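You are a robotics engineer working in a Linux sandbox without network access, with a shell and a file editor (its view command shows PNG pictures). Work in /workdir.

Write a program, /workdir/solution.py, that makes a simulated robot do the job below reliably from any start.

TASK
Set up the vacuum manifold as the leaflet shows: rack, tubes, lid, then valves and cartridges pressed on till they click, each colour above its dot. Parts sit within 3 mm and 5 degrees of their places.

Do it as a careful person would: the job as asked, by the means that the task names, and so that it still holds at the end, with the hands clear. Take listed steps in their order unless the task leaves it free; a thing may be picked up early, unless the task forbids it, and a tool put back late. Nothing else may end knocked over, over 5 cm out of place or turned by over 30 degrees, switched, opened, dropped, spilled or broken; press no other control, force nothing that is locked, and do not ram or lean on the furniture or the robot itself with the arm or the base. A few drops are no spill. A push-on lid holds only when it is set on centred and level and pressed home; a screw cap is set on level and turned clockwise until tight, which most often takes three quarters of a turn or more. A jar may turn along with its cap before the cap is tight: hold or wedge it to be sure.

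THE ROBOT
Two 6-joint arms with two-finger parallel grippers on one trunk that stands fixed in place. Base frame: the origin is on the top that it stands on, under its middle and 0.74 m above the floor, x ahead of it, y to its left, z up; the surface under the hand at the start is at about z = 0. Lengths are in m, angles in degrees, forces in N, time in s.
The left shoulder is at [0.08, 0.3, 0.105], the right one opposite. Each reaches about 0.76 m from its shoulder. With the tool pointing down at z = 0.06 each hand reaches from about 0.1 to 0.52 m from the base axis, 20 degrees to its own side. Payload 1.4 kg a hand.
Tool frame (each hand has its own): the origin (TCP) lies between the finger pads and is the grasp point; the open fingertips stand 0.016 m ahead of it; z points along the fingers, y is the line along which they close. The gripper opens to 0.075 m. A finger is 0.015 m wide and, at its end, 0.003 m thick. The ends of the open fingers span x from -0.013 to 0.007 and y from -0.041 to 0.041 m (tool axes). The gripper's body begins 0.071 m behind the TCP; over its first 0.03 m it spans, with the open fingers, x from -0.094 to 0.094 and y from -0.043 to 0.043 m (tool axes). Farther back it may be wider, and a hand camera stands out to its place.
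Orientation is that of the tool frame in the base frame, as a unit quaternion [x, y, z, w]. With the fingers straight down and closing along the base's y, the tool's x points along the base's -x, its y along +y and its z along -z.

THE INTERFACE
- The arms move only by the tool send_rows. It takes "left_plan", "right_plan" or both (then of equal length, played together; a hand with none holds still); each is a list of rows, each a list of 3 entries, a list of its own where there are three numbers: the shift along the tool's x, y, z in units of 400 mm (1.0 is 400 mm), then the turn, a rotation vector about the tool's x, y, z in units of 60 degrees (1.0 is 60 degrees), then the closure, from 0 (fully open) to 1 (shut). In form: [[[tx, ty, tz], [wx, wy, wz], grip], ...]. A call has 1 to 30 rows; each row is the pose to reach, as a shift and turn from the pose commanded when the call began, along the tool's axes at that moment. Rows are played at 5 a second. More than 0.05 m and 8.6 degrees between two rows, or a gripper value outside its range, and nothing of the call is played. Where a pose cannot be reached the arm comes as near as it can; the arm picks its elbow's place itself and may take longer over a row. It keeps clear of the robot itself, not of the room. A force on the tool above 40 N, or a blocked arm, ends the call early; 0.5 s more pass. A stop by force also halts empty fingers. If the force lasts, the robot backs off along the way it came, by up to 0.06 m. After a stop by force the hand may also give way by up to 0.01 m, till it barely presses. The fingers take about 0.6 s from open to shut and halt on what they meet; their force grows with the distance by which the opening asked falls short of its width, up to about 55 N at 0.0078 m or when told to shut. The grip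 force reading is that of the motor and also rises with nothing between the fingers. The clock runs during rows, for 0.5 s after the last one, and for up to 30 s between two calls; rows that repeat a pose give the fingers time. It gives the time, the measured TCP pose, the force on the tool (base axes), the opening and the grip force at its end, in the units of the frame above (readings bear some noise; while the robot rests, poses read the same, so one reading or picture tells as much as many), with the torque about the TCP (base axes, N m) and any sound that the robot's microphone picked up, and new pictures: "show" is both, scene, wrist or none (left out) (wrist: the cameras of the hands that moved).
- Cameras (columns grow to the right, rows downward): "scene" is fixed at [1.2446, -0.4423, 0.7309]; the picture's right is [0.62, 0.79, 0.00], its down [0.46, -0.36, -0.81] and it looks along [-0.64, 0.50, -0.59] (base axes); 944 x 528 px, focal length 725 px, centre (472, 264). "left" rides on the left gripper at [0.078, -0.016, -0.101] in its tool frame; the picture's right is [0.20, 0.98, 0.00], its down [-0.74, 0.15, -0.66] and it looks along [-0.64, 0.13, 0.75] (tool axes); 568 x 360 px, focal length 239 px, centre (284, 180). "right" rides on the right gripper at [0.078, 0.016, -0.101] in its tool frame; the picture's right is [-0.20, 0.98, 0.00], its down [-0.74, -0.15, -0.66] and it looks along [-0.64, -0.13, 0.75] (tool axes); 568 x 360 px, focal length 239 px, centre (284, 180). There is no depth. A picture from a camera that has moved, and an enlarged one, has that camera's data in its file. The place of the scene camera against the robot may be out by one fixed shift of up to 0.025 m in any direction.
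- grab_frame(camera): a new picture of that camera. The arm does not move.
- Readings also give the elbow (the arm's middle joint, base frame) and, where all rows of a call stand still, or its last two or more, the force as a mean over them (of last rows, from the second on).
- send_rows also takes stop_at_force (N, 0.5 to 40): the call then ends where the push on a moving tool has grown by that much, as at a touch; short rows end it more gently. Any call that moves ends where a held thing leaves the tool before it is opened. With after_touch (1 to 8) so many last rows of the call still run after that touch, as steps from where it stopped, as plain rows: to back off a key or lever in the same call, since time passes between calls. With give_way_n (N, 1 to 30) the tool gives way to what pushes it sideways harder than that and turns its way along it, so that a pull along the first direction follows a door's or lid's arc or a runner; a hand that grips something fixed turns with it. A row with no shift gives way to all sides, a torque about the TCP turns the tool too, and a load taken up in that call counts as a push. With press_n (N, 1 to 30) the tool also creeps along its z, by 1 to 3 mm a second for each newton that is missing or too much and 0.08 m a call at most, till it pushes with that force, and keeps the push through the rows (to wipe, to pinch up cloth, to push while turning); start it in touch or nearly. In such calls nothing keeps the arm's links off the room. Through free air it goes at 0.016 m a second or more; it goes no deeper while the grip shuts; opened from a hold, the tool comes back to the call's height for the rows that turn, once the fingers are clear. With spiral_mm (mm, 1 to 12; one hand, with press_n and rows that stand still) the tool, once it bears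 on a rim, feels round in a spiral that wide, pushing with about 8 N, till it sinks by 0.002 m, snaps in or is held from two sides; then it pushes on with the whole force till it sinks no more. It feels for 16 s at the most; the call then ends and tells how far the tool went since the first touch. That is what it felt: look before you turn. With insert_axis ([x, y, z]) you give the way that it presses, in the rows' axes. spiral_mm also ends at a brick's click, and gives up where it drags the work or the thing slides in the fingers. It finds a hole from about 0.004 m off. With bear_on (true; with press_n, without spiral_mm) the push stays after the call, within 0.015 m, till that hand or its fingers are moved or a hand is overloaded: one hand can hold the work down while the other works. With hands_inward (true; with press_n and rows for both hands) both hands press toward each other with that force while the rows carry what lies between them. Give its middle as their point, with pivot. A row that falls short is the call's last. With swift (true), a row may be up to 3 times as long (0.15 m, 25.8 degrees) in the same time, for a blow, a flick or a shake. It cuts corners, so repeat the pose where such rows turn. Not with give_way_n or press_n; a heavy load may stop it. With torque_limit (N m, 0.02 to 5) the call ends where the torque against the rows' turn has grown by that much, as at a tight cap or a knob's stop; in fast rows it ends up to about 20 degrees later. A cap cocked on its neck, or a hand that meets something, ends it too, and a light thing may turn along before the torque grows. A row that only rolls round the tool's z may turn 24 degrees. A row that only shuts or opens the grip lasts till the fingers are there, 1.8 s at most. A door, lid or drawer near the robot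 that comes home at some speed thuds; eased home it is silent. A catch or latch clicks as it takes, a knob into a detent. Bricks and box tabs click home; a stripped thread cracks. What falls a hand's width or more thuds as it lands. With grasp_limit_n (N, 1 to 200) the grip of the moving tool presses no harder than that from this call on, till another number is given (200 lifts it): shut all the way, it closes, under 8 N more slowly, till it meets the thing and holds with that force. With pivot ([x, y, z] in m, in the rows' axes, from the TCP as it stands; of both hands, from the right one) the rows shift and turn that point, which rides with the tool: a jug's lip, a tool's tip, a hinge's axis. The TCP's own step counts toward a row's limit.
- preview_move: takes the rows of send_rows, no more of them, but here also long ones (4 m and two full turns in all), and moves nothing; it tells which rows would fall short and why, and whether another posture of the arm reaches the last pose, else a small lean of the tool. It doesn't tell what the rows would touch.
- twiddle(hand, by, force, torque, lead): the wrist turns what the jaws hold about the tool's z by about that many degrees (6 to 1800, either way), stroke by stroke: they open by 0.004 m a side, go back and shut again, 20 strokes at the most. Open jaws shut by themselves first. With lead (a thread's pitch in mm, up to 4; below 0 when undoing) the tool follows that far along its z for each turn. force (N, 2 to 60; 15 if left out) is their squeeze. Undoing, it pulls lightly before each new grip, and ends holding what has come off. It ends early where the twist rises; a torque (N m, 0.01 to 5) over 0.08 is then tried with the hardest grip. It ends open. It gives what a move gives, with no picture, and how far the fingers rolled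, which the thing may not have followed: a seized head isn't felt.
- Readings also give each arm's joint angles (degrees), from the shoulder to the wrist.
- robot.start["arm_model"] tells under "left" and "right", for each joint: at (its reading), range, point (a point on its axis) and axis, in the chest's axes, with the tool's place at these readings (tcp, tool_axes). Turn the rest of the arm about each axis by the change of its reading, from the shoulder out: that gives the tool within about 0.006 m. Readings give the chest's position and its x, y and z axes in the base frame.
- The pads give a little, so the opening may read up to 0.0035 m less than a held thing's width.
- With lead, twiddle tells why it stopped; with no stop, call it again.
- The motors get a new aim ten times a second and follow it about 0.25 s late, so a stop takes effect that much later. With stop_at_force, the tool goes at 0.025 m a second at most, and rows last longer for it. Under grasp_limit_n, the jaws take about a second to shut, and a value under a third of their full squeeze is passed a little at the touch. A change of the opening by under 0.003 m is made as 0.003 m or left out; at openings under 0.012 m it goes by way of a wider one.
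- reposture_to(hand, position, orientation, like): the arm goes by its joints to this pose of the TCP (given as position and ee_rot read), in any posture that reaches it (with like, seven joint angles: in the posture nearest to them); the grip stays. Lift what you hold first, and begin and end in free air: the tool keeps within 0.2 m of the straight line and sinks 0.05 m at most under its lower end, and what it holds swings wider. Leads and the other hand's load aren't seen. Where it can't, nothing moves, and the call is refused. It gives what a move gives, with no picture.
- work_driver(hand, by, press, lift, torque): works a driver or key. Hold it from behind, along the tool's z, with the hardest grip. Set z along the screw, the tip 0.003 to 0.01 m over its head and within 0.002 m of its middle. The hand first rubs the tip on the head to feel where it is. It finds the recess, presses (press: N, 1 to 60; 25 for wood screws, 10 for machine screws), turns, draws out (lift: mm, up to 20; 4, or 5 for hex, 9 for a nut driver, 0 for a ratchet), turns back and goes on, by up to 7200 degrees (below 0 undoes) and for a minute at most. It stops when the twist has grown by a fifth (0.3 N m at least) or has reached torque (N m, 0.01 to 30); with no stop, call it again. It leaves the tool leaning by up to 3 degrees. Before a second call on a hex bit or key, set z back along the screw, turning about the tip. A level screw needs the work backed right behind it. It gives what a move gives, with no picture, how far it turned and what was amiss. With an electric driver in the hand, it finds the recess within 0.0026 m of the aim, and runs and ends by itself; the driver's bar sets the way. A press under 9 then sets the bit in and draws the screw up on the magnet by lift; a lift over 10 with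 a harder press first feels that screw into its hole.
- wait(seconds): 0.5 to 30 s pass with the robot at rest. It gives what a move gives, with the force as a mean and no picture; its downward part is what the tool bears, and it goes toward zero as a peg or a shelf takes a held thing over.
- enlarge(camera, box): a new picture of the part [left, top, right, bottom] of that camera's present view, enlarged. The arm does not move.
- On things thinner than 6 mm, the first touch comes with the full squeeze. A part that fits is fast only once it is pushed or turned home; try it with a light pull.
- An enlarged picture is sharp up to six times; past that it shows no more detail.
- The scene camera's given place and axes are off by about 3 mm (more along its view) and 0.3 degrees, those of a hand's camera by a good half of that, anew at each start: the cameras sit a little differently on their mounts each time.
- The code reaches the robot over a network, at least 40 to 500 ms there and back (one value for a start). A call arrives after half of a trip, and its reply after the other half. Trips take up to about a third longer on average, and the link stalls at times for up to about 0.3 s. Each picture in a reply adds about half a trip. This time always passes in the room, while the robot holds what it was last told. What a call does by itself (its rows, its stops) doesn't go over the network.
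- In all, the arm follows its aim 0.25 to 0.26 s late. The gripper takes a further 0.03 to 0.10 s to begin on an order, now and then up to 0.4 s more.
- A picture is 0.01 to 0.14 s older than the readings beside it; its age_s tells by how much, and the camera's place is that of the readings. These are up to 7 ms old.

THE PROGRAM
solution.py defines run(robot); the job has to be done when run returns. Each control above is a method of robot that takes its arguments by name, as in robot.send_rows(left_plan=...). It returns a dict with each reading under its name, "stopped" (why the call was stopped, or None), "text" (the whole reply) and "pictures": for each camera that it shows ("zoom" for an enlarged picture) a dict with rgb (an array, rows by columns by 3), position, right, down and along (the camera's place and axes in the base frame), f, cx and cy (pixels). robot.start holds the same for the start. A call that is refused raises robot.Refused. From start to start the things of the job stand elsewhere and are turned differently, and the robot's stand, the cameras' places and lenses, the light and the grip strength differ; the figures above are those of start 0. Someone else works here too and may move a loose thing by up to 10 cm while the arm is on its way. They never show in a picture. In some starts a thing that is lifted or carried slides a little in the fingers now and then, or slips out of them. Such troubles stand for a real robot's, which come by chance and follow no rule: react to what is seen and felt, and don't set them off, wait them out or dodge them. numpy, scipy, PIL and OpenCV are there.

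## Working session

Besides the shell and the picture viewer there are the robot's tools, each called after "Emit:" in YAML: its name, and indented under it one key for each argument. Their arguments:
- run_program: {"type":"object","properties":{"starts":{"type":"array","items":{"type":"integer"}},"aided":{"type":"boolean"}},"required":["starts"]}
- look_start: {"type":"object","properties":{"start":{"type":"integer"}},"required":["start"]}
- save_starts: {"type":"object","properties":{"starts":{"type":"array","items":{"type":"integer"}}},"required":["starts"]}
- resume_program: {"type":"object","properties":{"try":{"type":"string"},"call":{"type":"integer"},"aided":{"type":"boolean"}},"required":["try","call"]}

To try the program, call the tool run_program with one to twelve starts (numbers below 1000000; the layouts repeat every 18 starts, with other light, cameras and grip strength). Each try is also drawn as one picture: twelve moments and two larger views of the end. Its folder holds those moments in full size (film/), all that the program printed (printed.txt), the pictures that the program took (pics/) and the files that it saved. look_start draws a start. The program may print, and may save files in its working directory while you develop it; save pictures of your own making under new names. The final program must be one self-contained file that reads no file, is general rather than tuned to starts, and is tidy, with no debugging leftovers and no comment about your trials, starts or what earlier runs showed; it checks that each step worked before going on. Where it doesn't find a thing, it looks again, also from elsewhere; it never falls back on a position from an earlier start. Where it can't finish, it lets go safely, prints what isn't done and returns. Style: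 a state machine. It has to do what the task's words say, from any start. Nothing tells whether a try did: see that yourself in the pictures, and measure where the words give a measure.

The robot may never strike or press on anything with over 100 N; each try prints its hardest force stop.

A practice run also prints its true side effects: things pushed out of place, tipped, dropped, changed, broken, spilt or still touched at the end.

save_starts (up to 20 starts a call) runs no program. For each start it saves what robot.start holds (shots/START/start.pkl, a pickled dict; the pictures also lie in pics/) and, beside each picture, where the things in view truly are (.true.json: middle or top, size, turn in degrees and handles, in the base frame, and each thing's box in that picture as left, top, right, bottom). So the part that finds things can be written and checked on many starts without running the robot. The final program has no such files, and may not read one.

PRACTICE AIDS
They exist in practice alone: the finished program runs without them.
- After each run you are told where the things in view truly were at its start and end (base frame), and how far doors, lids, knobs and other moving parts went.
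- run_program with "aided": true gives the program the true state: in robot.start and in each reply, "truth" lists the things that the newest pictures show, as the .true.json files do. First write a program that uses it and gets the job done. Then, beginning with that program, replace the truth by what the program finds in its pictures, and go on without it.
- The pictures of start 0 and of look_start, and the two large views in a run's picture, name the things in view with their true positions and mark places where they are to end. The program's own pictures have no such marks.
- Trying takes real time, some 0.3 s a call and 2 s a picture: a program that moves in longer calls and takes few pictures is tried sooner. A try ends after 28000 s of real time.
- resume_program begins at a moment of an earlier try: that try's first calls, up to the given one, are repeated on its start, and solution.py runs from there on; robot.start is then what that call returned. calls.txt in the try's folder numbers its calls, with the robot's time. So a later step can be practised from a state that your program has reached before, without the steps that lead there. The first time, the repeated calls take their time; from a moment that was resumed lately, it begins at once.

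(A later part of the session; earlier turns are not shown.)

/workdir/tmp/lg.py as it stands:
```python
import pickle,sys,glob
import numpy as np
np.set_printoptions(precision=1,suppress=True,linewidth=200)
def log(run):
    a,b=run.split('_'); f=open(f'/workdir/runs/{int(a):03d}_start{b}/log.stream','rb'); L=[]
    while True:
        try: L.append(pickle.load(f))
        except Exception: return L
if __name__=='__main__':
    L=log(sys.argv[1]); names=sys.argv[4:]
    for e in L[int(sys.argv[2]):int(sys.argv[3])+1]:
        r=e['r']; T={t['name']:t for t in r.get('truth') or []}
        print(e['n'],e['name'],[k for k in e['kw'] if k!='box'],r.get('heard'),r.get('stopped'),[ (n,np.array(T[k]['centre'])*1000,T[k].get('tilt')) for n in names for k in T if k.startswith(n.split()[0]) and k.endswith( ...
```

```bash
cd /workdir/tmp; python3 lg.py 20_55 100 260 "green tube" "yellow cartridge" | grep "green" | cut -c1-200
```

```text
100 grab_frame ['camera'] None None [('green tube', array([368.,  82.,  58.]), 0), ('yellow cartridge', array([264.,  20.,  45.]), 0)]
101 enlarge ['camera'] None None [('green tube', array([368.,  82.,  58.]), 0), ('yellow cartridge', array([264.,  20.,  45.]), 0)]
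102 enlarge ['camera'] None None [('green tube', array([368.,  82.,  58.]), 0), ('yellow cartridge', array([264.,  20.,  45.]), 0)]
103 send_rows ['right_plan'] None None [('green tube', array([368.,  82.,  58.]), 0), ('yellow cartridge', array([264.,  20.,  45.]), 0)]
104 send_rows ['right_plan'] None None [('green tube', array([368.,  82.,  58.]), 0), ('yellow cartridge', array([264.,  20.,  45.]), 0)]
105 send_rows ['right_plan'] None None [('green tube', array([368.,  82.,  58.]), 0), ('yellow cartridge', array([264.,  20.,  45.]), 0)]
106 send_rows ['right_plan'] None None [('green tube', array([368.,  82.,  58.]), 0), ('yellow cartridge', array([264.,  20.,  45.]), 0)]
107 send_rows ['right_plan'] None None [('green tube', array([368.,  82.,  58.]), 0), ('yellow cartridge', array([264.,  20.,  45.]), 0)]
108 send_rows ['right_plan'] None None [('green tube', array([368.,  82.,  58.]), 0), ('yellow cartridge', array([264.,  20.,  45.]), 0)]
109 send_rows ['right_plan'] None None [('green tube', array([368.,  82.,  58.]), 0), ('yellow cartridge', array([264.,  20.,  45.]), 0)]
110 grab_frame ['camera'] None None [('green tube', array([368.,  82.,  58.]), 0), ('yellow cartridge', array([264.,  20.,  45.]), 0)]
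111 enlarge ['camera'] None None [('green tube', array([368.,  82.,  58.]), 0), ('yellow cartridge', array([264.,  20.,  45.]), 0)]
112 enlarge ['camera'] None None [('green tube', array([368.,  82.,  58.]), 0), ('yellow cartridge', array([264.,  20.,  45.]), 0)]
113 send_rows ['left_plan'] None None [('green tube', array([368.,  82.,  58.]), 0), ('yellow cartridge', array([264.,  20.,  45.]), 0)]
114 send_rows ['left_plan'] None None [('green tube', array([368.,  82.,  58.]), 0), ('yellow cartridge', array([264.,  20.,  45.]), 0)]
115 send_rows ['left_plan'] None None [('green tube', array([368.,  82.,  58.]), 0), ('yellow cartridge', array([264.,  20.,  45.]), 0)]
116 grab_frame ['camera'] None None [('green tube', array([368.,  82.,  58.]), 0), ('yellow cartridge', array([264.,  20.,  45.]), 0)]
117 enlarge ['camera'] None None [('green tube', array([368.,  82.,  58.]), 0), ('yellow cartridge', array([264.,  20.,  45.]), 0)]
118 send_rows ['left_plan'] None None [('green tube', array([368.,  82.,  58.]), 0), ('yellow cartridge', array([264.,  20.,  45.]), 0)]
119 send_rows ['left_plan'] None None [('green tube', array([368.,  82.,  58.]), 0), ('yellow cartridge', array([264.,  20.,  45.]), 0)]
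120 send_rows ['left_plan'] None None [('green tube', array([368.,  82.,  58.]), 0), ('yellow cartridge', array([264.,  20.,  45.]), 0)]
121 send_rows ['left_plan', 'grasp_limit_n'] None None [('green tube', array([367.,  81.,  58.]), 1), ('yellow cartridge', array([264.,  20.,  45.]), 0)]
122 send_rows ['left_plan'] None None [('green tube', array([366.,  83., 104.]), 1), ('yellow cartridge', array([264.,  20.,  45.]), 0)]
123 send_rows ['right_plan'] None None [('green tube', array([366.,  83., 105.]), 1), ('yellow cartridge', array([264.,  20.,  45.]), 0)]
124 send_rows ['right_plan'] None None [('green tube', array([366.,  83., 106.]), 1), ('yellow cartridge', array([264.,  20.,  45.]), 0)]
125 send_rows ['left_plan'] None None [('green tube', array([513., -49., 124.]), 129), ('yellow cartridge', array([264.,  20.,  45.]), 0)]
126 send_rows ['left_plan'] None None [('green tube', array([507., -95.,   8.]), 90), ('yellow cartridge', array([264.,  20.,  45.]), 0)]
127 reposture_to ['hand', 'position', 'orientation'] None None [('green tube', array([507., -95.,   8.]), 90), ('yellow cartridge', array([264.,  20.,  45.]), 0)]
128 send_rows ['left_plan'] None None [('green tube', array([507., -95.,   8.]), 90), ('yellow cartridge', array([264.,  20.,  45.]), 0)]
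129 send_rows ['right_plan'] None None [('green tube', array([507., -95.,   8.]), 90), ('yellow cartridge', array([264.,  20.,  45.]), 0)]
130 grab_frame ['camera'] None None [('green tube', array([507., -95.,   8.]), 90), ('yellow cartridge', array([264.,  20.,  45.]), 0)]
131 grab_frame ['camera'] None None [('green tube', array([507., -95.,   8.]), 90), ('yellow cartridge', array([264.,  20.,  45.]), 0)]
132 grab_frame ['camera'] None None [('green tube', array([507., -95.,   8.]), 90), ('yellow cartridge', array([264.,  20.,  45.]), 0)]
133 enlarge ['camera'] None None [('green tube', array([507., -95.,   8.]), 90), ('yellow cartridge', array([264.,  20.,  45.]), 0)]
134 enlarge ['camera'] None None [('green tube', array([507., -95.,   8.]), 90), ('yellow cartridge', array([264.,  20.,  45.]), 0)]
135 send_rows ['right_plan'] None None [('green tube', array([507., -95.,   8.]), 90), ('yellow cartridge', array([264.,  20.,  45.]), 0)]
136 send_rows ['right_plan'] None None [('green tube', array([507., -95.,   8.]), 90), ('yellow cartridge', array([264.,  20.,  45.]), 0)]
137 grab_frame ['camera'] None None [('green tube', array([507., -95.,   8.]), 90), ('yellow cartridge', array([264.,  20.,  45.]), 0)]
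138 enlarge ['camera'] None None [('green tube', array([507., -95.,   8.]), 90), ('yellow cartridge', array([264.,  20.,  45.]), 0)]
139 send_rows ['right_plan'] None None [('green tube', array([507., -95.,   8.]), 90), ('yellow cartridge', array([264.,  20.,  45.]), 0)]
140 send_rows ['right_plan'] None None [('green tube', array([507., -95.,   8.]), 90), ('yellow cartridge', array([264.,  20.,  45.]), 0)]
141 send_rows ['right_plan'] None None [('green tube', array([507., -95.,   8.]), 90), ('yellow cartridge', array([264.,  20.,  45.]), 0)]
142 send_rows ['right_plan'] None None [('green tube', array([507., -95.,   8.]), 90), ('yellow cartridge', array([264.,  20.,  45.]), 0)]
143 send_rows ['right_plan', 'grasp_limit_n'] None None [('green tube', array([507., -94.,   8.]), 90), ('yellow cartridge', array([264.,  20.,  45.]), 0)]
144 send_rows ['right_plan'] None None [('green tube', array([506., -95.,  58.]), 90), ('yellow cartridge', array([264.,  20.,  45.]), 0)]
145 send_rows ['right_plan'] None None [('green tube', array([623., -55., 247.]), 137), ('yellow cartridge', array([264.,  20.,  45.]), 0)]
146 send_rows ['right_plan'] None None [('green tube', array([588.,   3., 261.]), 180), ('yellow cartridge', array([264.,  20.,  45.]), 0)]
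147 send_rows ['left_plan'] None None [('green tube', array([589.,   3., 260.]), 180), ('yellow cartridge', array([264.,  20.,  45.]), 0)]
148 grab_frame ['camera'] None None [('green tube', array([589.,   3., 260.]), 180), ('yellow cartridge', array([264.,  20.,  45.]), 0)]
149 enlarge ['camera'] None None [('green tube', array([589.,   3., 260.]), 180), ('yellow cartridge', array([264.,  20.,  45.]), 0)]
150 enlarge ['camera'] None None [('green tube', array([589.,   3., 260.]), 180), ('yellow cartridge', array([264.,  20.,  45.]), 0)]
151 send_rows ['right_plan'] None None [('green tube', array([588.,   3., 202.]), 180), ('yellow cartridge', array([264.,  20.,  45.]), 0)]
152 send_rows ['right_plan'] None None [('green tube', array([590.,   0., 196.]), 179), ('yellow cartridge', array([264.,  20.,  45.]), 0)]
153 send_rows ['right_plan'] None None [('green tube', array([589.,   1., 198.]), 179), ('yellow cartridge', array([264.,  20.,  45.]), 0)]
154 send_rows ['right_plan'] None None [('green tube', array([590.,   0., 200.]), 179), ('yellow cartridge', array([264.,  20.,  45.]), 0)]
155 grab_frame ['camera'] None None [('green tube', array([590.,   0., 200.]), 179), ('yellow cartridge', array([264.,  20.,  45.]), 0)]
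156 enlarge ['camera'] None None [('green tube', array([590.,   0., 200.]), 179), ('yellow cartridge', array([264.,  20.,  45.]), 0)]
157 enlarge ['camera'] None None [('green tube', array([590.,   0., 200.]), 179), ('yellow cartridge', array([264.,  20.,  45.]), 0)]
158 send_rows ['right_plan'] None None [('green tube', array([591.,  -1., 199.]), 179), ('yellow cartridge', array([264.,  20.,  45.]), 0)]
159 send_rows ['right_plan'] None None [('green tube', array([589.,   0., 202.]), 179), ('yellow cartridge', array([264.,  20.,  45.]), 0)]
160 send_rows ['right_plan'] None None [('green tube', array([588.,   0., 185.]), 180), ('yellow cartridge', array([264.,  20.,  45.]), 0)]
161 send_rows ['right_plan'] None None [('green tube', array([588.,   0., 185.]), 180), ('yellow cartridge', array([264.,  20.,  45.]), 0)]
162 send_rows ['right_plan'] None None [('green tube', array([589.,  -1.,  67.]), 180), ('yellow cartridge', array([264.,  20.,  45.]), 0)]
163 send_rows ['right_plan'] None None [('green tube', array([589.,  -1.,  67.]), 180), ('yellow cartridge', array([264.,  20.,  45.]), 0)]
164 grab_frame ['camera'] None None [('green tube', array([589.,  -1.,  67.]), 180), ('yellow cartridge', array([264.,  20.,  45.]), 0)]
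165 enlarge ['camera'] None None [('green tube', array([589.,  -1.,  67.]), 180), ('yellow cartridge', array([264.,  20.,  45.]), 0)]
166 enlarge ['camera'] None None [('green tube', array([589.,  -1.,  67.]), 180), ('yellow cartridge', array([264.,  20.,  45.]), 0)]
167 send_rows ['right_plan'] None None [('green tube', array([589.,  -1.,  67.]), 180), ('yellow cartridge', array([264.,  20.,  45.]), 0)]
168 grab_frame ['camera'] None None [('green tube', array([589.,  -1.,  67.]), 180), ('yellow cartridge', array([264.,  20.,  45.]), 0)]
169 enlarge ['camera'] None None [('green tube', array([589.,  -1.,  67.]), 180), ('yellow cartridge', array([264.,  20.,  45.]), 0)]
170 enlarge ['camera'] None None [('green tube', array([589.,  -1.,  67.]), 180), ('yellow cartridge', array([264.,  20.,  45.]), 0)]
171 send_rows ['left_plan'] None None [('green tube', array([589.,  -1.,  67.]), 180), ('yellow cartridge', array([264.,  20.,  45.]), 0)]
172 send_rows ['left_plan'] None None [('green tube', array([589.,  -1.,  67.]), 180), ('yellow cartridge', array([264.,  20.,  45.]), 0)]
173 send_rows ['right_plan'] None None [('green tube', array([589.,  -1.,  67.]), 180), ('yellow cartridge', array([264.,  20.,  45.]), 0)]
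174 send_rows ['right_plan'] None None [('green tube', array([589.,  -1.,  67.]), 180), ('yellow cartridge', array([264.,  20.,  45.]), 0)]
175 send_rows ['left_plan'] None None [('green tube', array([589.,  -1.,  67.]), 180), ('yellow cartridge', array([264.,  20.,  45.]), 0)]
176 grab_frame ['camera'] None None [('green tube', array([589.,  -1.,  67.]), 180), ('yellow cartridge', array([264.,  20.,  45.]), 0)]
177 grab_frame ['camera'] None None [('green tube', array([589.,  -1.,  67.]), 180), ('yellow cartridge', array([264.,  20.,  45.]), 0)]
178 grab_frame ['camera'] None None [('green tube', array([589.,  -1.,  67.]), 180), ('yellow cartridge', array([264.,  20.,  45.]), 0)]
179 enlarge ['camera'] None None [('green tube', array([589.,  -1.,  67.]), 180), ('yellow cartridge', array([264.,  20.,  45.]), 0)]
180 enlarge ['camera'] None None [('green tube', array([589.,  -1.,  67.]), 180), ('yellow cartridge', array([264.,  20.,  45.]), 0)]
181 send_rows ['left_plan'] None None [('green tube', array([589.,  -1.,  67.]), 180), ('yellow cartridge', array([264.,  20.,  45.]), 0)]
182 send_rows ['right_plan'] None None [('green tube', array([589.,  -1.,  67.]), 180), ('yellow cartridge', array([264.,  20.,  45.]), 0)]
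183 send_rows ['right_plan'] None None [('green tube', array([589.,  -1.,  67.]), 180), ('yellow cartridge', array([264.,  20.,  45.]), 0)]
184 send_rows ['left_plan'] None None [('green tube', array([589.,  -1.,  67.]), 180), ('yellow cartridge', array([264.,  20.,  45.]), 0)]
185 grab_frame ['camera'] None None [('green tube', array([589.,  -1.,  67.]), 180), ('yellow cartridge', array([264.,  20.,  45.]), 0)]
186 grab_frame ['camera'] None None [('green tube', array([589.,  -1.,  67.]), 180), ('yellow cartridge', array([264.,  20.,  45.]), 0)]
187 grab_frame ['camera'] None None [('green tube', array([589.,  -1.,  67.]), 180), ('yellow cartridge', array([264.,  20.,  45.]), 0)]
188 enlarge ['camera'] None None [('green tube', array([589.,  -1.,  67.]), 180), ('yellow cartridge', array([264.,  20.,  45.]), 0)]
189 enlarge ['camera'] None None [('green tube', array([589.,  -1.,  67.]), 180), ('yellow cartridge', array([264.,  20.,  45.]), 0)]
190 send_rows ['right_plan'] None None [('green tube', array([589.,  -1.,  67.]), 180), ('yellow cartridge', array([264.,  20.,  45.]), 0)]
191 send_rows ['right_plan'] None None [('green tube', array([589.,  -1.,  67.]), 180), ('yellow cartridge', array([264.,  20.,  45.]), 0)]
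192 send_rows ['left_plan'] None None [('green tube', array([589.,  -1.,  67.]), 180), ('yellow cartridge', array([264.,  20.,  45.]), 0)]
193 grab_frame ['camera'] None None [('green tube', array([589.,  -1.,  67.]), 180), ('yellow cartridge', array([264.,  20.,  45.]), 0)]
194 grab_frame ['camera'] None None [('green tube', array([589.,  -1.,  67.]), 180), ('yellow cartridge', array([264.,  20.,  45.]), 0)]
195 grab_frame ['camera'] None None [('green tube', array([589.,  -1.,  67.]), 180), ('yellow cartridge', array([264.,  20.,  45.]), 0)]
196 enlarge ['camera'] None None [('green tube', array([589.,  -1.,  67.]), 180), ('yellow cartridge', array([264.,  20.,  45.]), 0)]
197 enlarge ['camera'] None None [('green tube', array([589.,  -1.,  67.]), 180), ('yellow cartridge', array([264.,  20.,  45.]), 0)]
198 send_rows ['left_plan'] None None [('green tube', array([589.,  -1.,  67.]), 180), ('yellow cartridge', array([264.,  20.,  45.]), 0)]
199 send_rows ['left_plan'] None None [('green tube', array([589.,  -1.,  67.]), 180), ('yellow cartridge', array([264.,  20.,  45.]), 0)]
200 grab_frame ['camera'] None None [('green tube', array([589.,  -1.,  67.]), 180), ('yellow cartridge', array([264.,  20.,  45.]), 0)]
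201 enlarge ['camera'] None None [('green tube', array([589.,  -1.,  67.]), 180), ('yellow cartridge', array([264.,  20.,  45.]), 0)]
202 send_rows ['left_plan'] None None [('green tube', array([589.,  -1.,  67.]), 180), ('yellow cartridge', array([264.,  20.,  45.]), 0)]
203 send_rows ['left_plan', 'grasp_limit_n'] None None [('green tube', array([589.,  -1.,  67.]), 180), ('yellow cartridge', array([264.,  20.,  45.]), 0)]
204 send_rows ['left_plan'] None None [('green tube', array([589.,  -1.,  67.]), 180), ('yellow cartridge', array([264.,  20.,  45.]), 0)]
205 send_rows ['left_plan'] None None [('green tube', array([589.,  -1.,  67.]), 180), ('yellow cartridge', array([264.,  20.,  45.]), 0)]
206 send_rows ['left_plan'] None None [('green tube', array([589.,  -1.,  67.]), 180), ('yellow cartridge', array([264.,  20.,  45.]), 0)]
207 reposture_to ['hand', 'position', 'orientation'] None None [('green tube', array([589.,  -1.,  67.]), 180), ('yellow cartridge', array([264.,  20.,  45.]), 0)]
208 send_rows ['left_plan'] None None [('green tube', array([589.,  -1.,  67.]), 180), ('yellow cartridge', array([264.,  20.,  45.]), 0)]
209 send_rows ['right_plan'] None None [('green tube', array([589.,  -1.,  67.]), 180), ('yellow cartridge', array([264.,  20.,  45.]), 0)]
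210 send_rows ['right_plan'] None None [('green tube', array([589.,  -1.,  67.]), 180), ('yellow cartridge', array([264.,  20.,  45.]), 0)]
211 grab_frame ['camera'] None None [('green tube', array([589.,  -1.,  67.]), 180), ('yellow cartridge', array([264.,  20.,  45.]), 0)]
212 grab_frame ['camera'] None None [('green tube', array([589.,  -1.,  67.]), 180), ('yellow cartridge', array([264.,  20.,  45.]), 0)]
213 grab_frame ['camera'] None None [('green tube', array([589.,  -1.,  67.]), 180), ('yellow cartridge', array([264.,  20.,  45.]), 0)]
214 enlarge ['camera'] None None [('green tube', array([589.,  -1.,  67.]), 180), ('yellow cartridge', array([264.,  20.,  45.]), 0)]
215 enlarge ['camera'] None None [('green tube', array([589.,  -1.,  67.]), 180), ('yellow cartridge', array([264.,  20.,  45.]), 0)]
216 send_rows ['left_plan'] None None [('green tube', array([589.,  -1.,  67.]), 180), ('yellow cartridge', array([264.,  20.,  45.]), 0)]
217 send_rows ['right_plan'] None None [('green tube', array([589.,  -1.,  67.]), 180), ('yellow cartridge', array([264.,  20.,  45.]), 0)]
218 send_rows ['right_plan'] None None [('green tube', array([589.,  -1.,  67.]), 180), ('yellow cartridge', array([264.,  20.,  45.]), 0)]
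219 enlarge ['camera'] None None [('green tube', array([589.,  -1.,  67.]), 180), ('yellow cartridge', array([264.,  20.,  45.]), 0)]
220 enlarge ['camera'] None None [('green tube', array([589.,  -1.,  67.]), 180), ('yellow cartridge', array([264.,  20.,  45.]), 0)]
221 send_rows ['right_plan'] None None [('green tube', array([589.,  -1.,  67.]), 180), ('yellow cartridge', array([264.,  20.,  45.]), 0)]
222 send_rows ['right_plan'] None None [('green tube', array([589.,  -1.,  67.]), 180), ('yellow cartridge', array([264.,  20.,  45.]), 0)]
223 send_rows ['left_plan'] None None [('green tube', array([589.,  -1.,  67.]), 180), ('yellow cartridge', array([264.,  20.,  45.]), 0)]
224 enlarge ['camera'] None None [('green tube', array([589.,  -1.,  67.]), 180), ('yellow cartridge', array([264.,  20.,  45.]), 0)]
225 enlarge ['camera'] None None [('green tube', array([589.,  -1.,  67.]), 180), ('yellow cartridge', array([264.,  20.,  45.]), 0)]
226 send_rows ['left_plan'] None None [('green tube', array([589.,  -1.,  67.]), 180), ('yellow cartridge', array([264.,  20.,  45.]), 0)]
227 send_rows ['left_plan'] None None [('green tube', array([589.,  -1.,  67.]), 180), ('yellow cartridge', array([264.,  20.,  45.]), 0)]
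228 grab_frame ['camera'] None None [('green tube', array([589.,  -1.,  67.]), 180), ('yellow cartridge', array([264.,  20.,  45.]), 0)]
229 enlarge ['camera'] None None [('green tube', array([589.,  -1.,  67.]), 180), ('yellow cartridge', array([264.,  20.,  45.]), 0)]
230 send_rows ['left_plan'] None None [('green tube', array([589.,  -1.,  67.]), 180), ('yellow cartridge', array([264.,  20.,  45.]), 0)]
231 send_rows ['left_plan', 'grasp_limit_n'] None None [('green tube', array([589.,  -1.,  67.]), 180), ('yellow cartridge', array([264.,  20.,  45.]), 0)]
232 send_rows ['left_plan'] None None [('green tube', array([589.,  -1.,  67.]), 180), ('yellow cartridge', array([264.,  20.,  45.]), 0)]
233 send_rows ['left_plan'] None None [('green tube', array([589.,  -1.,  67.]), 180), ('yellow cartridge', array([264.,  20.,  45.]), 0)]
234 send_rows ['right_plan'] None None [('green tube', array([589.,  -1.,  67.]), 180), ('yellow cartridge', array([264.,  20.,  45.]), 0)]
235 send_rows ['right_plan'] None None [('green tube', array([589.,  -1.,  67.]), 180), ('yellow cartridge', array([264.,  20.,  45.]), 0)]
236 grab_frame ['camera'] None None [('green tube', array([589.,  -1.,  67.]), 180), ('yellow cartridge', array([264.,  20.,  45.]), 0)]
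237 enlarge ['camera'] None None [('green tube', array([589.,  -1.,  67.]), 180), ('yellow cartridge', array([264.,  20.,  45.]), 0)]
238 enlarge ['camera'] None None [('green tube', array([589.,  -1.,  67.]), 180), ('yellow cartridge', array([264.,  20.,  45.]), 0)]
239 send_rows ['left_plan'] None None [('green tube', array([589.,  -1.,  67.]), 180), ('yellow cartridge', array([264.,  20.,  45.]), 0)]
240 send_rows ['left_plan'] None None [('green tube', array([589.,  -1.,  67.]), 180), ('yellow cartridge', array([264.,  20.,  45.]), 0)]
241 grab_frame ['camera'] None None [('green tube', array([589.,  -1.,  67.]), 180), ('yellow cartridge', array([264.,  20.,  45.]), 0)]
242 enlarge ['camera'] None None [('green tube', array([589.,  -1.,  67.]), 180), ('yellow cartridge', array([264.,  20.,  45.]), 0)]
243 enlarge ['camera'] None None [('green tube', array([589.,  -1.,  67.]), 180), ('yellow cartridge', array([264.,  20.,  45.]), 0)]
244 send_rows ['left_plan'] None None [('green tube', array([589.,  -1.,  67.]), 180), ('yellow cartridge', array([264.,  20.,  45.]), 0)]
245 send_rows ['left_plan'] None None [('green tube', array([589.,  -1.,  67.]), 180), ('yellow cartridge', array([264.,  20.,  45.]), 0)]
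246 send_rows ['left_plan'] None None [('green tube', array([589.,   0.,  67.]), 180), ('yellow cartridge', array([264.,  20.,  45.]), 0)]
247 send_rows ['left_plan'] None None [('green tube', array([589.,   0.,  67.]), 180), ('yellow cartridge', array([264.,  20.,  45.]), 0)]
248 send_rows ['left_plan'] None None [('green tube', array([589.,   0.,  67.]), 180), ('yellow cartridge', array([264.,  20.,  45.]), 0)]
249 send_rows ['left_plan'] None None [('green tube', array([589.,   0.,  67.]), 180), ('yellow cartridge', array([264.,  20.,  45.]), 0)]
250 send_rows ['left_plan'] None None [('green tube', array([589.,   0.,  67.]), 180), ('yellow cartridge', array([264.,  20.,  45.]), 0)]
251 grab_frame ['camera'] None None [('green tube', array([589.,   0.,  67.]), 180), ('yellow cartridge', array([264.,  20.,  45.]), 0)]
252 enlarge ['camera'] None None [('green tube', array([589.,   0.,  67.]), 180), ('yellow cartridge', array([264.,  20.,  45.]), 0)]
253 enlarge ['camera'] None None [('green tube', array([589.,   0.,  67.]), 180), ('yellow cartridge', array([264.,  20.,  45.]), 0)]
254 send_rows ['right_plan'] None None [('green tube', array([589.,   0.,  67.]), 180), ('yellow cartridge', array([264.,  20.,  45.]), 0)]
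255 send_rows ['right_plan'] None None [('green tube', array([589.,   0.,  67.]), 180), ('yellow cartridge', array([264.,  20.,  45.]), 0)]
256 send_rows ['left_plan'] None None [('green tube', array([589.,   0.,  67.]), 180), ('yellow cartridge', array([264.,  20.,  45.]), 0)]
257 send_rows ['left_plan'] None None [('green tube', array([589.,   0.,  67.]), 180), ('yellow cartridge', array([264.,  20.,  45.]), 0)]
258 send_rows ['left_plan'] None None [('green tube', array([589.,   0.,  67.]), 180), ('yellow cartridge', array([264.,  20.,  45.]), 0)]
259 send_rows ['right_plan'] None None [('green tube', array([589.,   0.,  67.]), 180), ('yellow cartridge', array([264.,  20.,  45.]), 0)]
260 send_rows ['right_plan'] None None [('green tube', array([589.,   0.,  67.]), 180), ('yellow cartridge', array([264.,  20.,  45.]), 0)]
```

```bash
cd /workdir; ls; wc -l src/*; cat solution.py; cat dev/drops.py; cat dev/wrap.py
```

```text
build.py
dev
pics
runs
shots
solution.py
src
start0
tmp
   202 src/10_geometry.py
   245 src/20_shapes.py
   309 src/30_vision.py
   305 src/40_world.py
   454 src/50_find.py
   402 src/60_plan.py
   179 src/70_arms.py
    82 src/75_eyes.py
   420 src/80_task.py
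  2598 total
import sys; sys.path.insert(0,'/workdir/dev')
import wrap, drops
def run(robot): wrap.main(robot,limit=5000,setbacks=12,setup=drops.setup)
"""staged drops, for practising the recovery"""
import os,re,numpy as np, sol
def setup(job):
    r=job.robot; m=re.search(r'start(\d+)',os.getcwd()); n=int(m[1]) if m else os.getpid(); rnd=np.random.default_rng(n)
    plan=[dict(rack=[1,1],lid=[1],cartridge=[0,1]),dict(tube=[0,1,0,1],lid=[1],valve=[0,0,1]),dict(rack=[1],valve=[1,0,0,1],cartridge=[1,0,0,1])][n%3]
    r.say('drop plan',n,plan); armed=[]
    ot=sol.Arm.travel_to
    def travel_to(s,goal):
        h=s.held()
        if h and s is job.arm and plan.get(h.kind) and plan[h.kind].pop(0): armed.append(s)
        try: return ot(s,goal)
        finally: armed.clear()
    sol.Arm.travel_to=travel_to
    send=r.send_rows
    def send_rows(**kw):
        if not armed: return send(**kw)
        s=armed.pop(); key=s.hand+'_plan'; rows=kw[key]; k=int(rnd.uniform(.3,.92)*(len(rows)-3))
        g=1-(s.opening()+.012)/.075
        send(**{key:[[a,b,c if i<k else g] for i,(a,b,c) in enumerate(rows[:k+3])]})
        out=send(**{key:[[[0,0,0],[0,0,0],g]]*2+[[[0,0,0],[0,0,0],1]]*2}); r.say('STAGED DROP',s.held().name,'row',k,'of',len(rows))
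        out['stopped']='stopped (staged): the held thing left the tool'; return out
    r.send_rows=send_rows
import os; os.environ['OPENBLAS_NUM_THREADS']='1'
import pickle,time,traceback,sys
from rec import Rec
import sol
from sol import *
cv2.setNumThreads(1)
np.set_printoptions(precision=1,suppress=True,linewidth=200)
class Pk(pickle.Pickler):
    def persistent_id(s,o): return 'robot' if isinstance(o,Rec) else None
    def reducer_override(s,o):
        if isinstance(o,Aspects): return Aspects,([],o.centre,o.reach)
        return NotImplemented
class Un(pickle.Unpickler):
    robot=None
    def persistent_load(s,k): return s.robot
def dump(o,f):
    with open(f,'wb') as g: Pk(g).dump(o)
def load(f,robot=None,fresh=True):
    u=Un(open(f,'rb')); u.robot=robot; o=u.load()
    w=o[0].world if isinstance(o[0],Job) else o[0]
    if fresh:
        for t in w.everything:
            t.solids=SHAPES[t.kind](t.colour); t.aspects=Aspects([(t,np.eye(4),t.solids)],t.centre,t.reach); t.corners=t.skin[ConvexHull(t.skin).vertices]
        if w.rack.fitted: w.tank.regroup()
    return o
def show(t):
    P=t.pose(); p=t.parent; return '%s@%s %s l%.1f y%.1f'%(t.name,getattr(p,'name','hand' if t.world.in_hand(t) else 'bench'),t.middle()*1000,lean_of(P)/DEG,(np.arctan2(P[1,2],P[0,2]) if t.colour else yaw_of(P))/DEG)
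def tw(M): return twist_of(M)/spread(1,1)
class Stop(BaseException): pass
def main(robot,resume=None,stop=None,limit=3600,setbacks=6,setup=None):
    r=Rec(robot); os.makedirs('snap',exist_ok=True); t0=time.time(); n0=0
    sol.print=lambda *a:(r.say('!!',*a),print(*a))
    if resume: job,name=load(f'/workdir/runs/{resume[0]}/snap/s{resume[1]}.pkl',r)
    else: job=Job(r); name='survey'
    if resume and len(resume)>2: name=resume[2]
    if setup: setup(job)
    w=job.world
    ov=Eyes.view
    def view(s,c,p):
        v=ov(s,c,p); v.src=(c,{k:(cv2.imencode('.png',np.asarray(x),[cv2.IMWRITE_PNG_COMPRESSION,1])[1] if k=='rgb' else x) for k,x in p.items()},PAINT_RGB[1]/np.median(s.bench_colours[c] or [PAINT_RGB[1]],0)); return v
    Eyes.view=view
    ob=sol.observe
    def observe(w,views,sought=(),*a):
        dump((w,[v.src for v in views],list(sought),*a),f'snap/o{r.n}.pkl'); t=time.process_time()
        before={t:(t.known,t.middle(),t.local) for t in w.everything}; hands={h:w.hands[h].pose() for h in SIDES}
        out=ob(w,views,sought,*a); s=''
        for th,(k,m,l) in before.items():
            if k and not th.known: s+=' LOST '+th.name+';'
            elif th.known and w.in_hand(th): s+=' inhand %s;'%tw(th.local@inverse(l))
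            elif th.known and (not k or norm(th.middle()-m)>0.003) and r.n>14: s+=' '+show(th)+';'
        h=job.arm.hand if job.arm else 'left'
        r.say('  look %.1fs'%(time.process_time()-t),h,'hand',(w.hands[h].pose()-hands[h])[:3,3]*1000,s); return out
    sol.observe=observe
    os_=Arm.settle
    def settle(s,*a,**k):
        n=r.n; m=os_(s,*a,**k); r.say('  settle %.1f in %d'%(m,r.n-n)); return m
    Arm.settle=settle
    op=Arm.press
    def press(s,F,*a):
        op(s,F,*a); r.say('  press',F,'height %.1f'%(job.height_over_seat()*1000))
    Arm.press=press
    def wrapstate(nm,f):
        def g(self):
            if not os.path.exists(f'snap/s{r.n}.pkl'): dump((job,nm),f'snap/s{r.n}.pkl')
            th=job.thing; s=''
            if th and nm in('insert','set_on','press','release','back_out'): s='off %s'%tw(inverse(job.seat_pose())@th.pose())
            if th and nm=='grasp':
                G=inverse(job.stance.pose)@job.stance.tool; s='%s %s slant %.0f at %s open %.0f cost %.1f q %s'%(show(th),job.arm.hand,np.arctan2(-G[2,0],-G[2,2])/DEG,G[:3,3]*1000,job.stance.opening*1000,job.stance.cost,(w.joints_for(job.arm.hand,job.stance.tool)/DEG).round())
            if nm=='push_out': s='%s %s stroke %s cost %.1f'%(show(th),job.arm.hand,job.stance.stroke*1000,job.stance.cost)
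            if nm=='carry': s='w %.1f'%(job.arm.opening()*1000)
            r.say(nm.upper(),th.name if th and nm=='reach' else '',s,'(real %.0f cpu %.0f)'%(time.time()-t0,time.process_time()) if nm=='choose' else '')
            if (stop and stop(job,nm)) or time.time()-t0>limit or (nm=='recover' and job.count('dev',t0)>setbacks) or os.path.exists('/workdir/STOP'): raise Stop()
            return f(self)
        return g
    names=list(vars(Job)); 
    for nm in names[names.index('survey'):names.index('leave')+1]: setattr(Job,nm,wrapstate(nm,getattr(Job,nm)))
    try: job.run(getattr(job,name))
    except Stop: r.say('stopped by dev')
    except Exception: r.say(traceback.format_exc()); print('CRASH')
    r.say('END',[t.name for t in w.everything if t.fitted],'real %.0f cpu %.0f'%(time.time()-t0,time.process_time()))
    dump((job,'end'),'snap/end.pkl')
```

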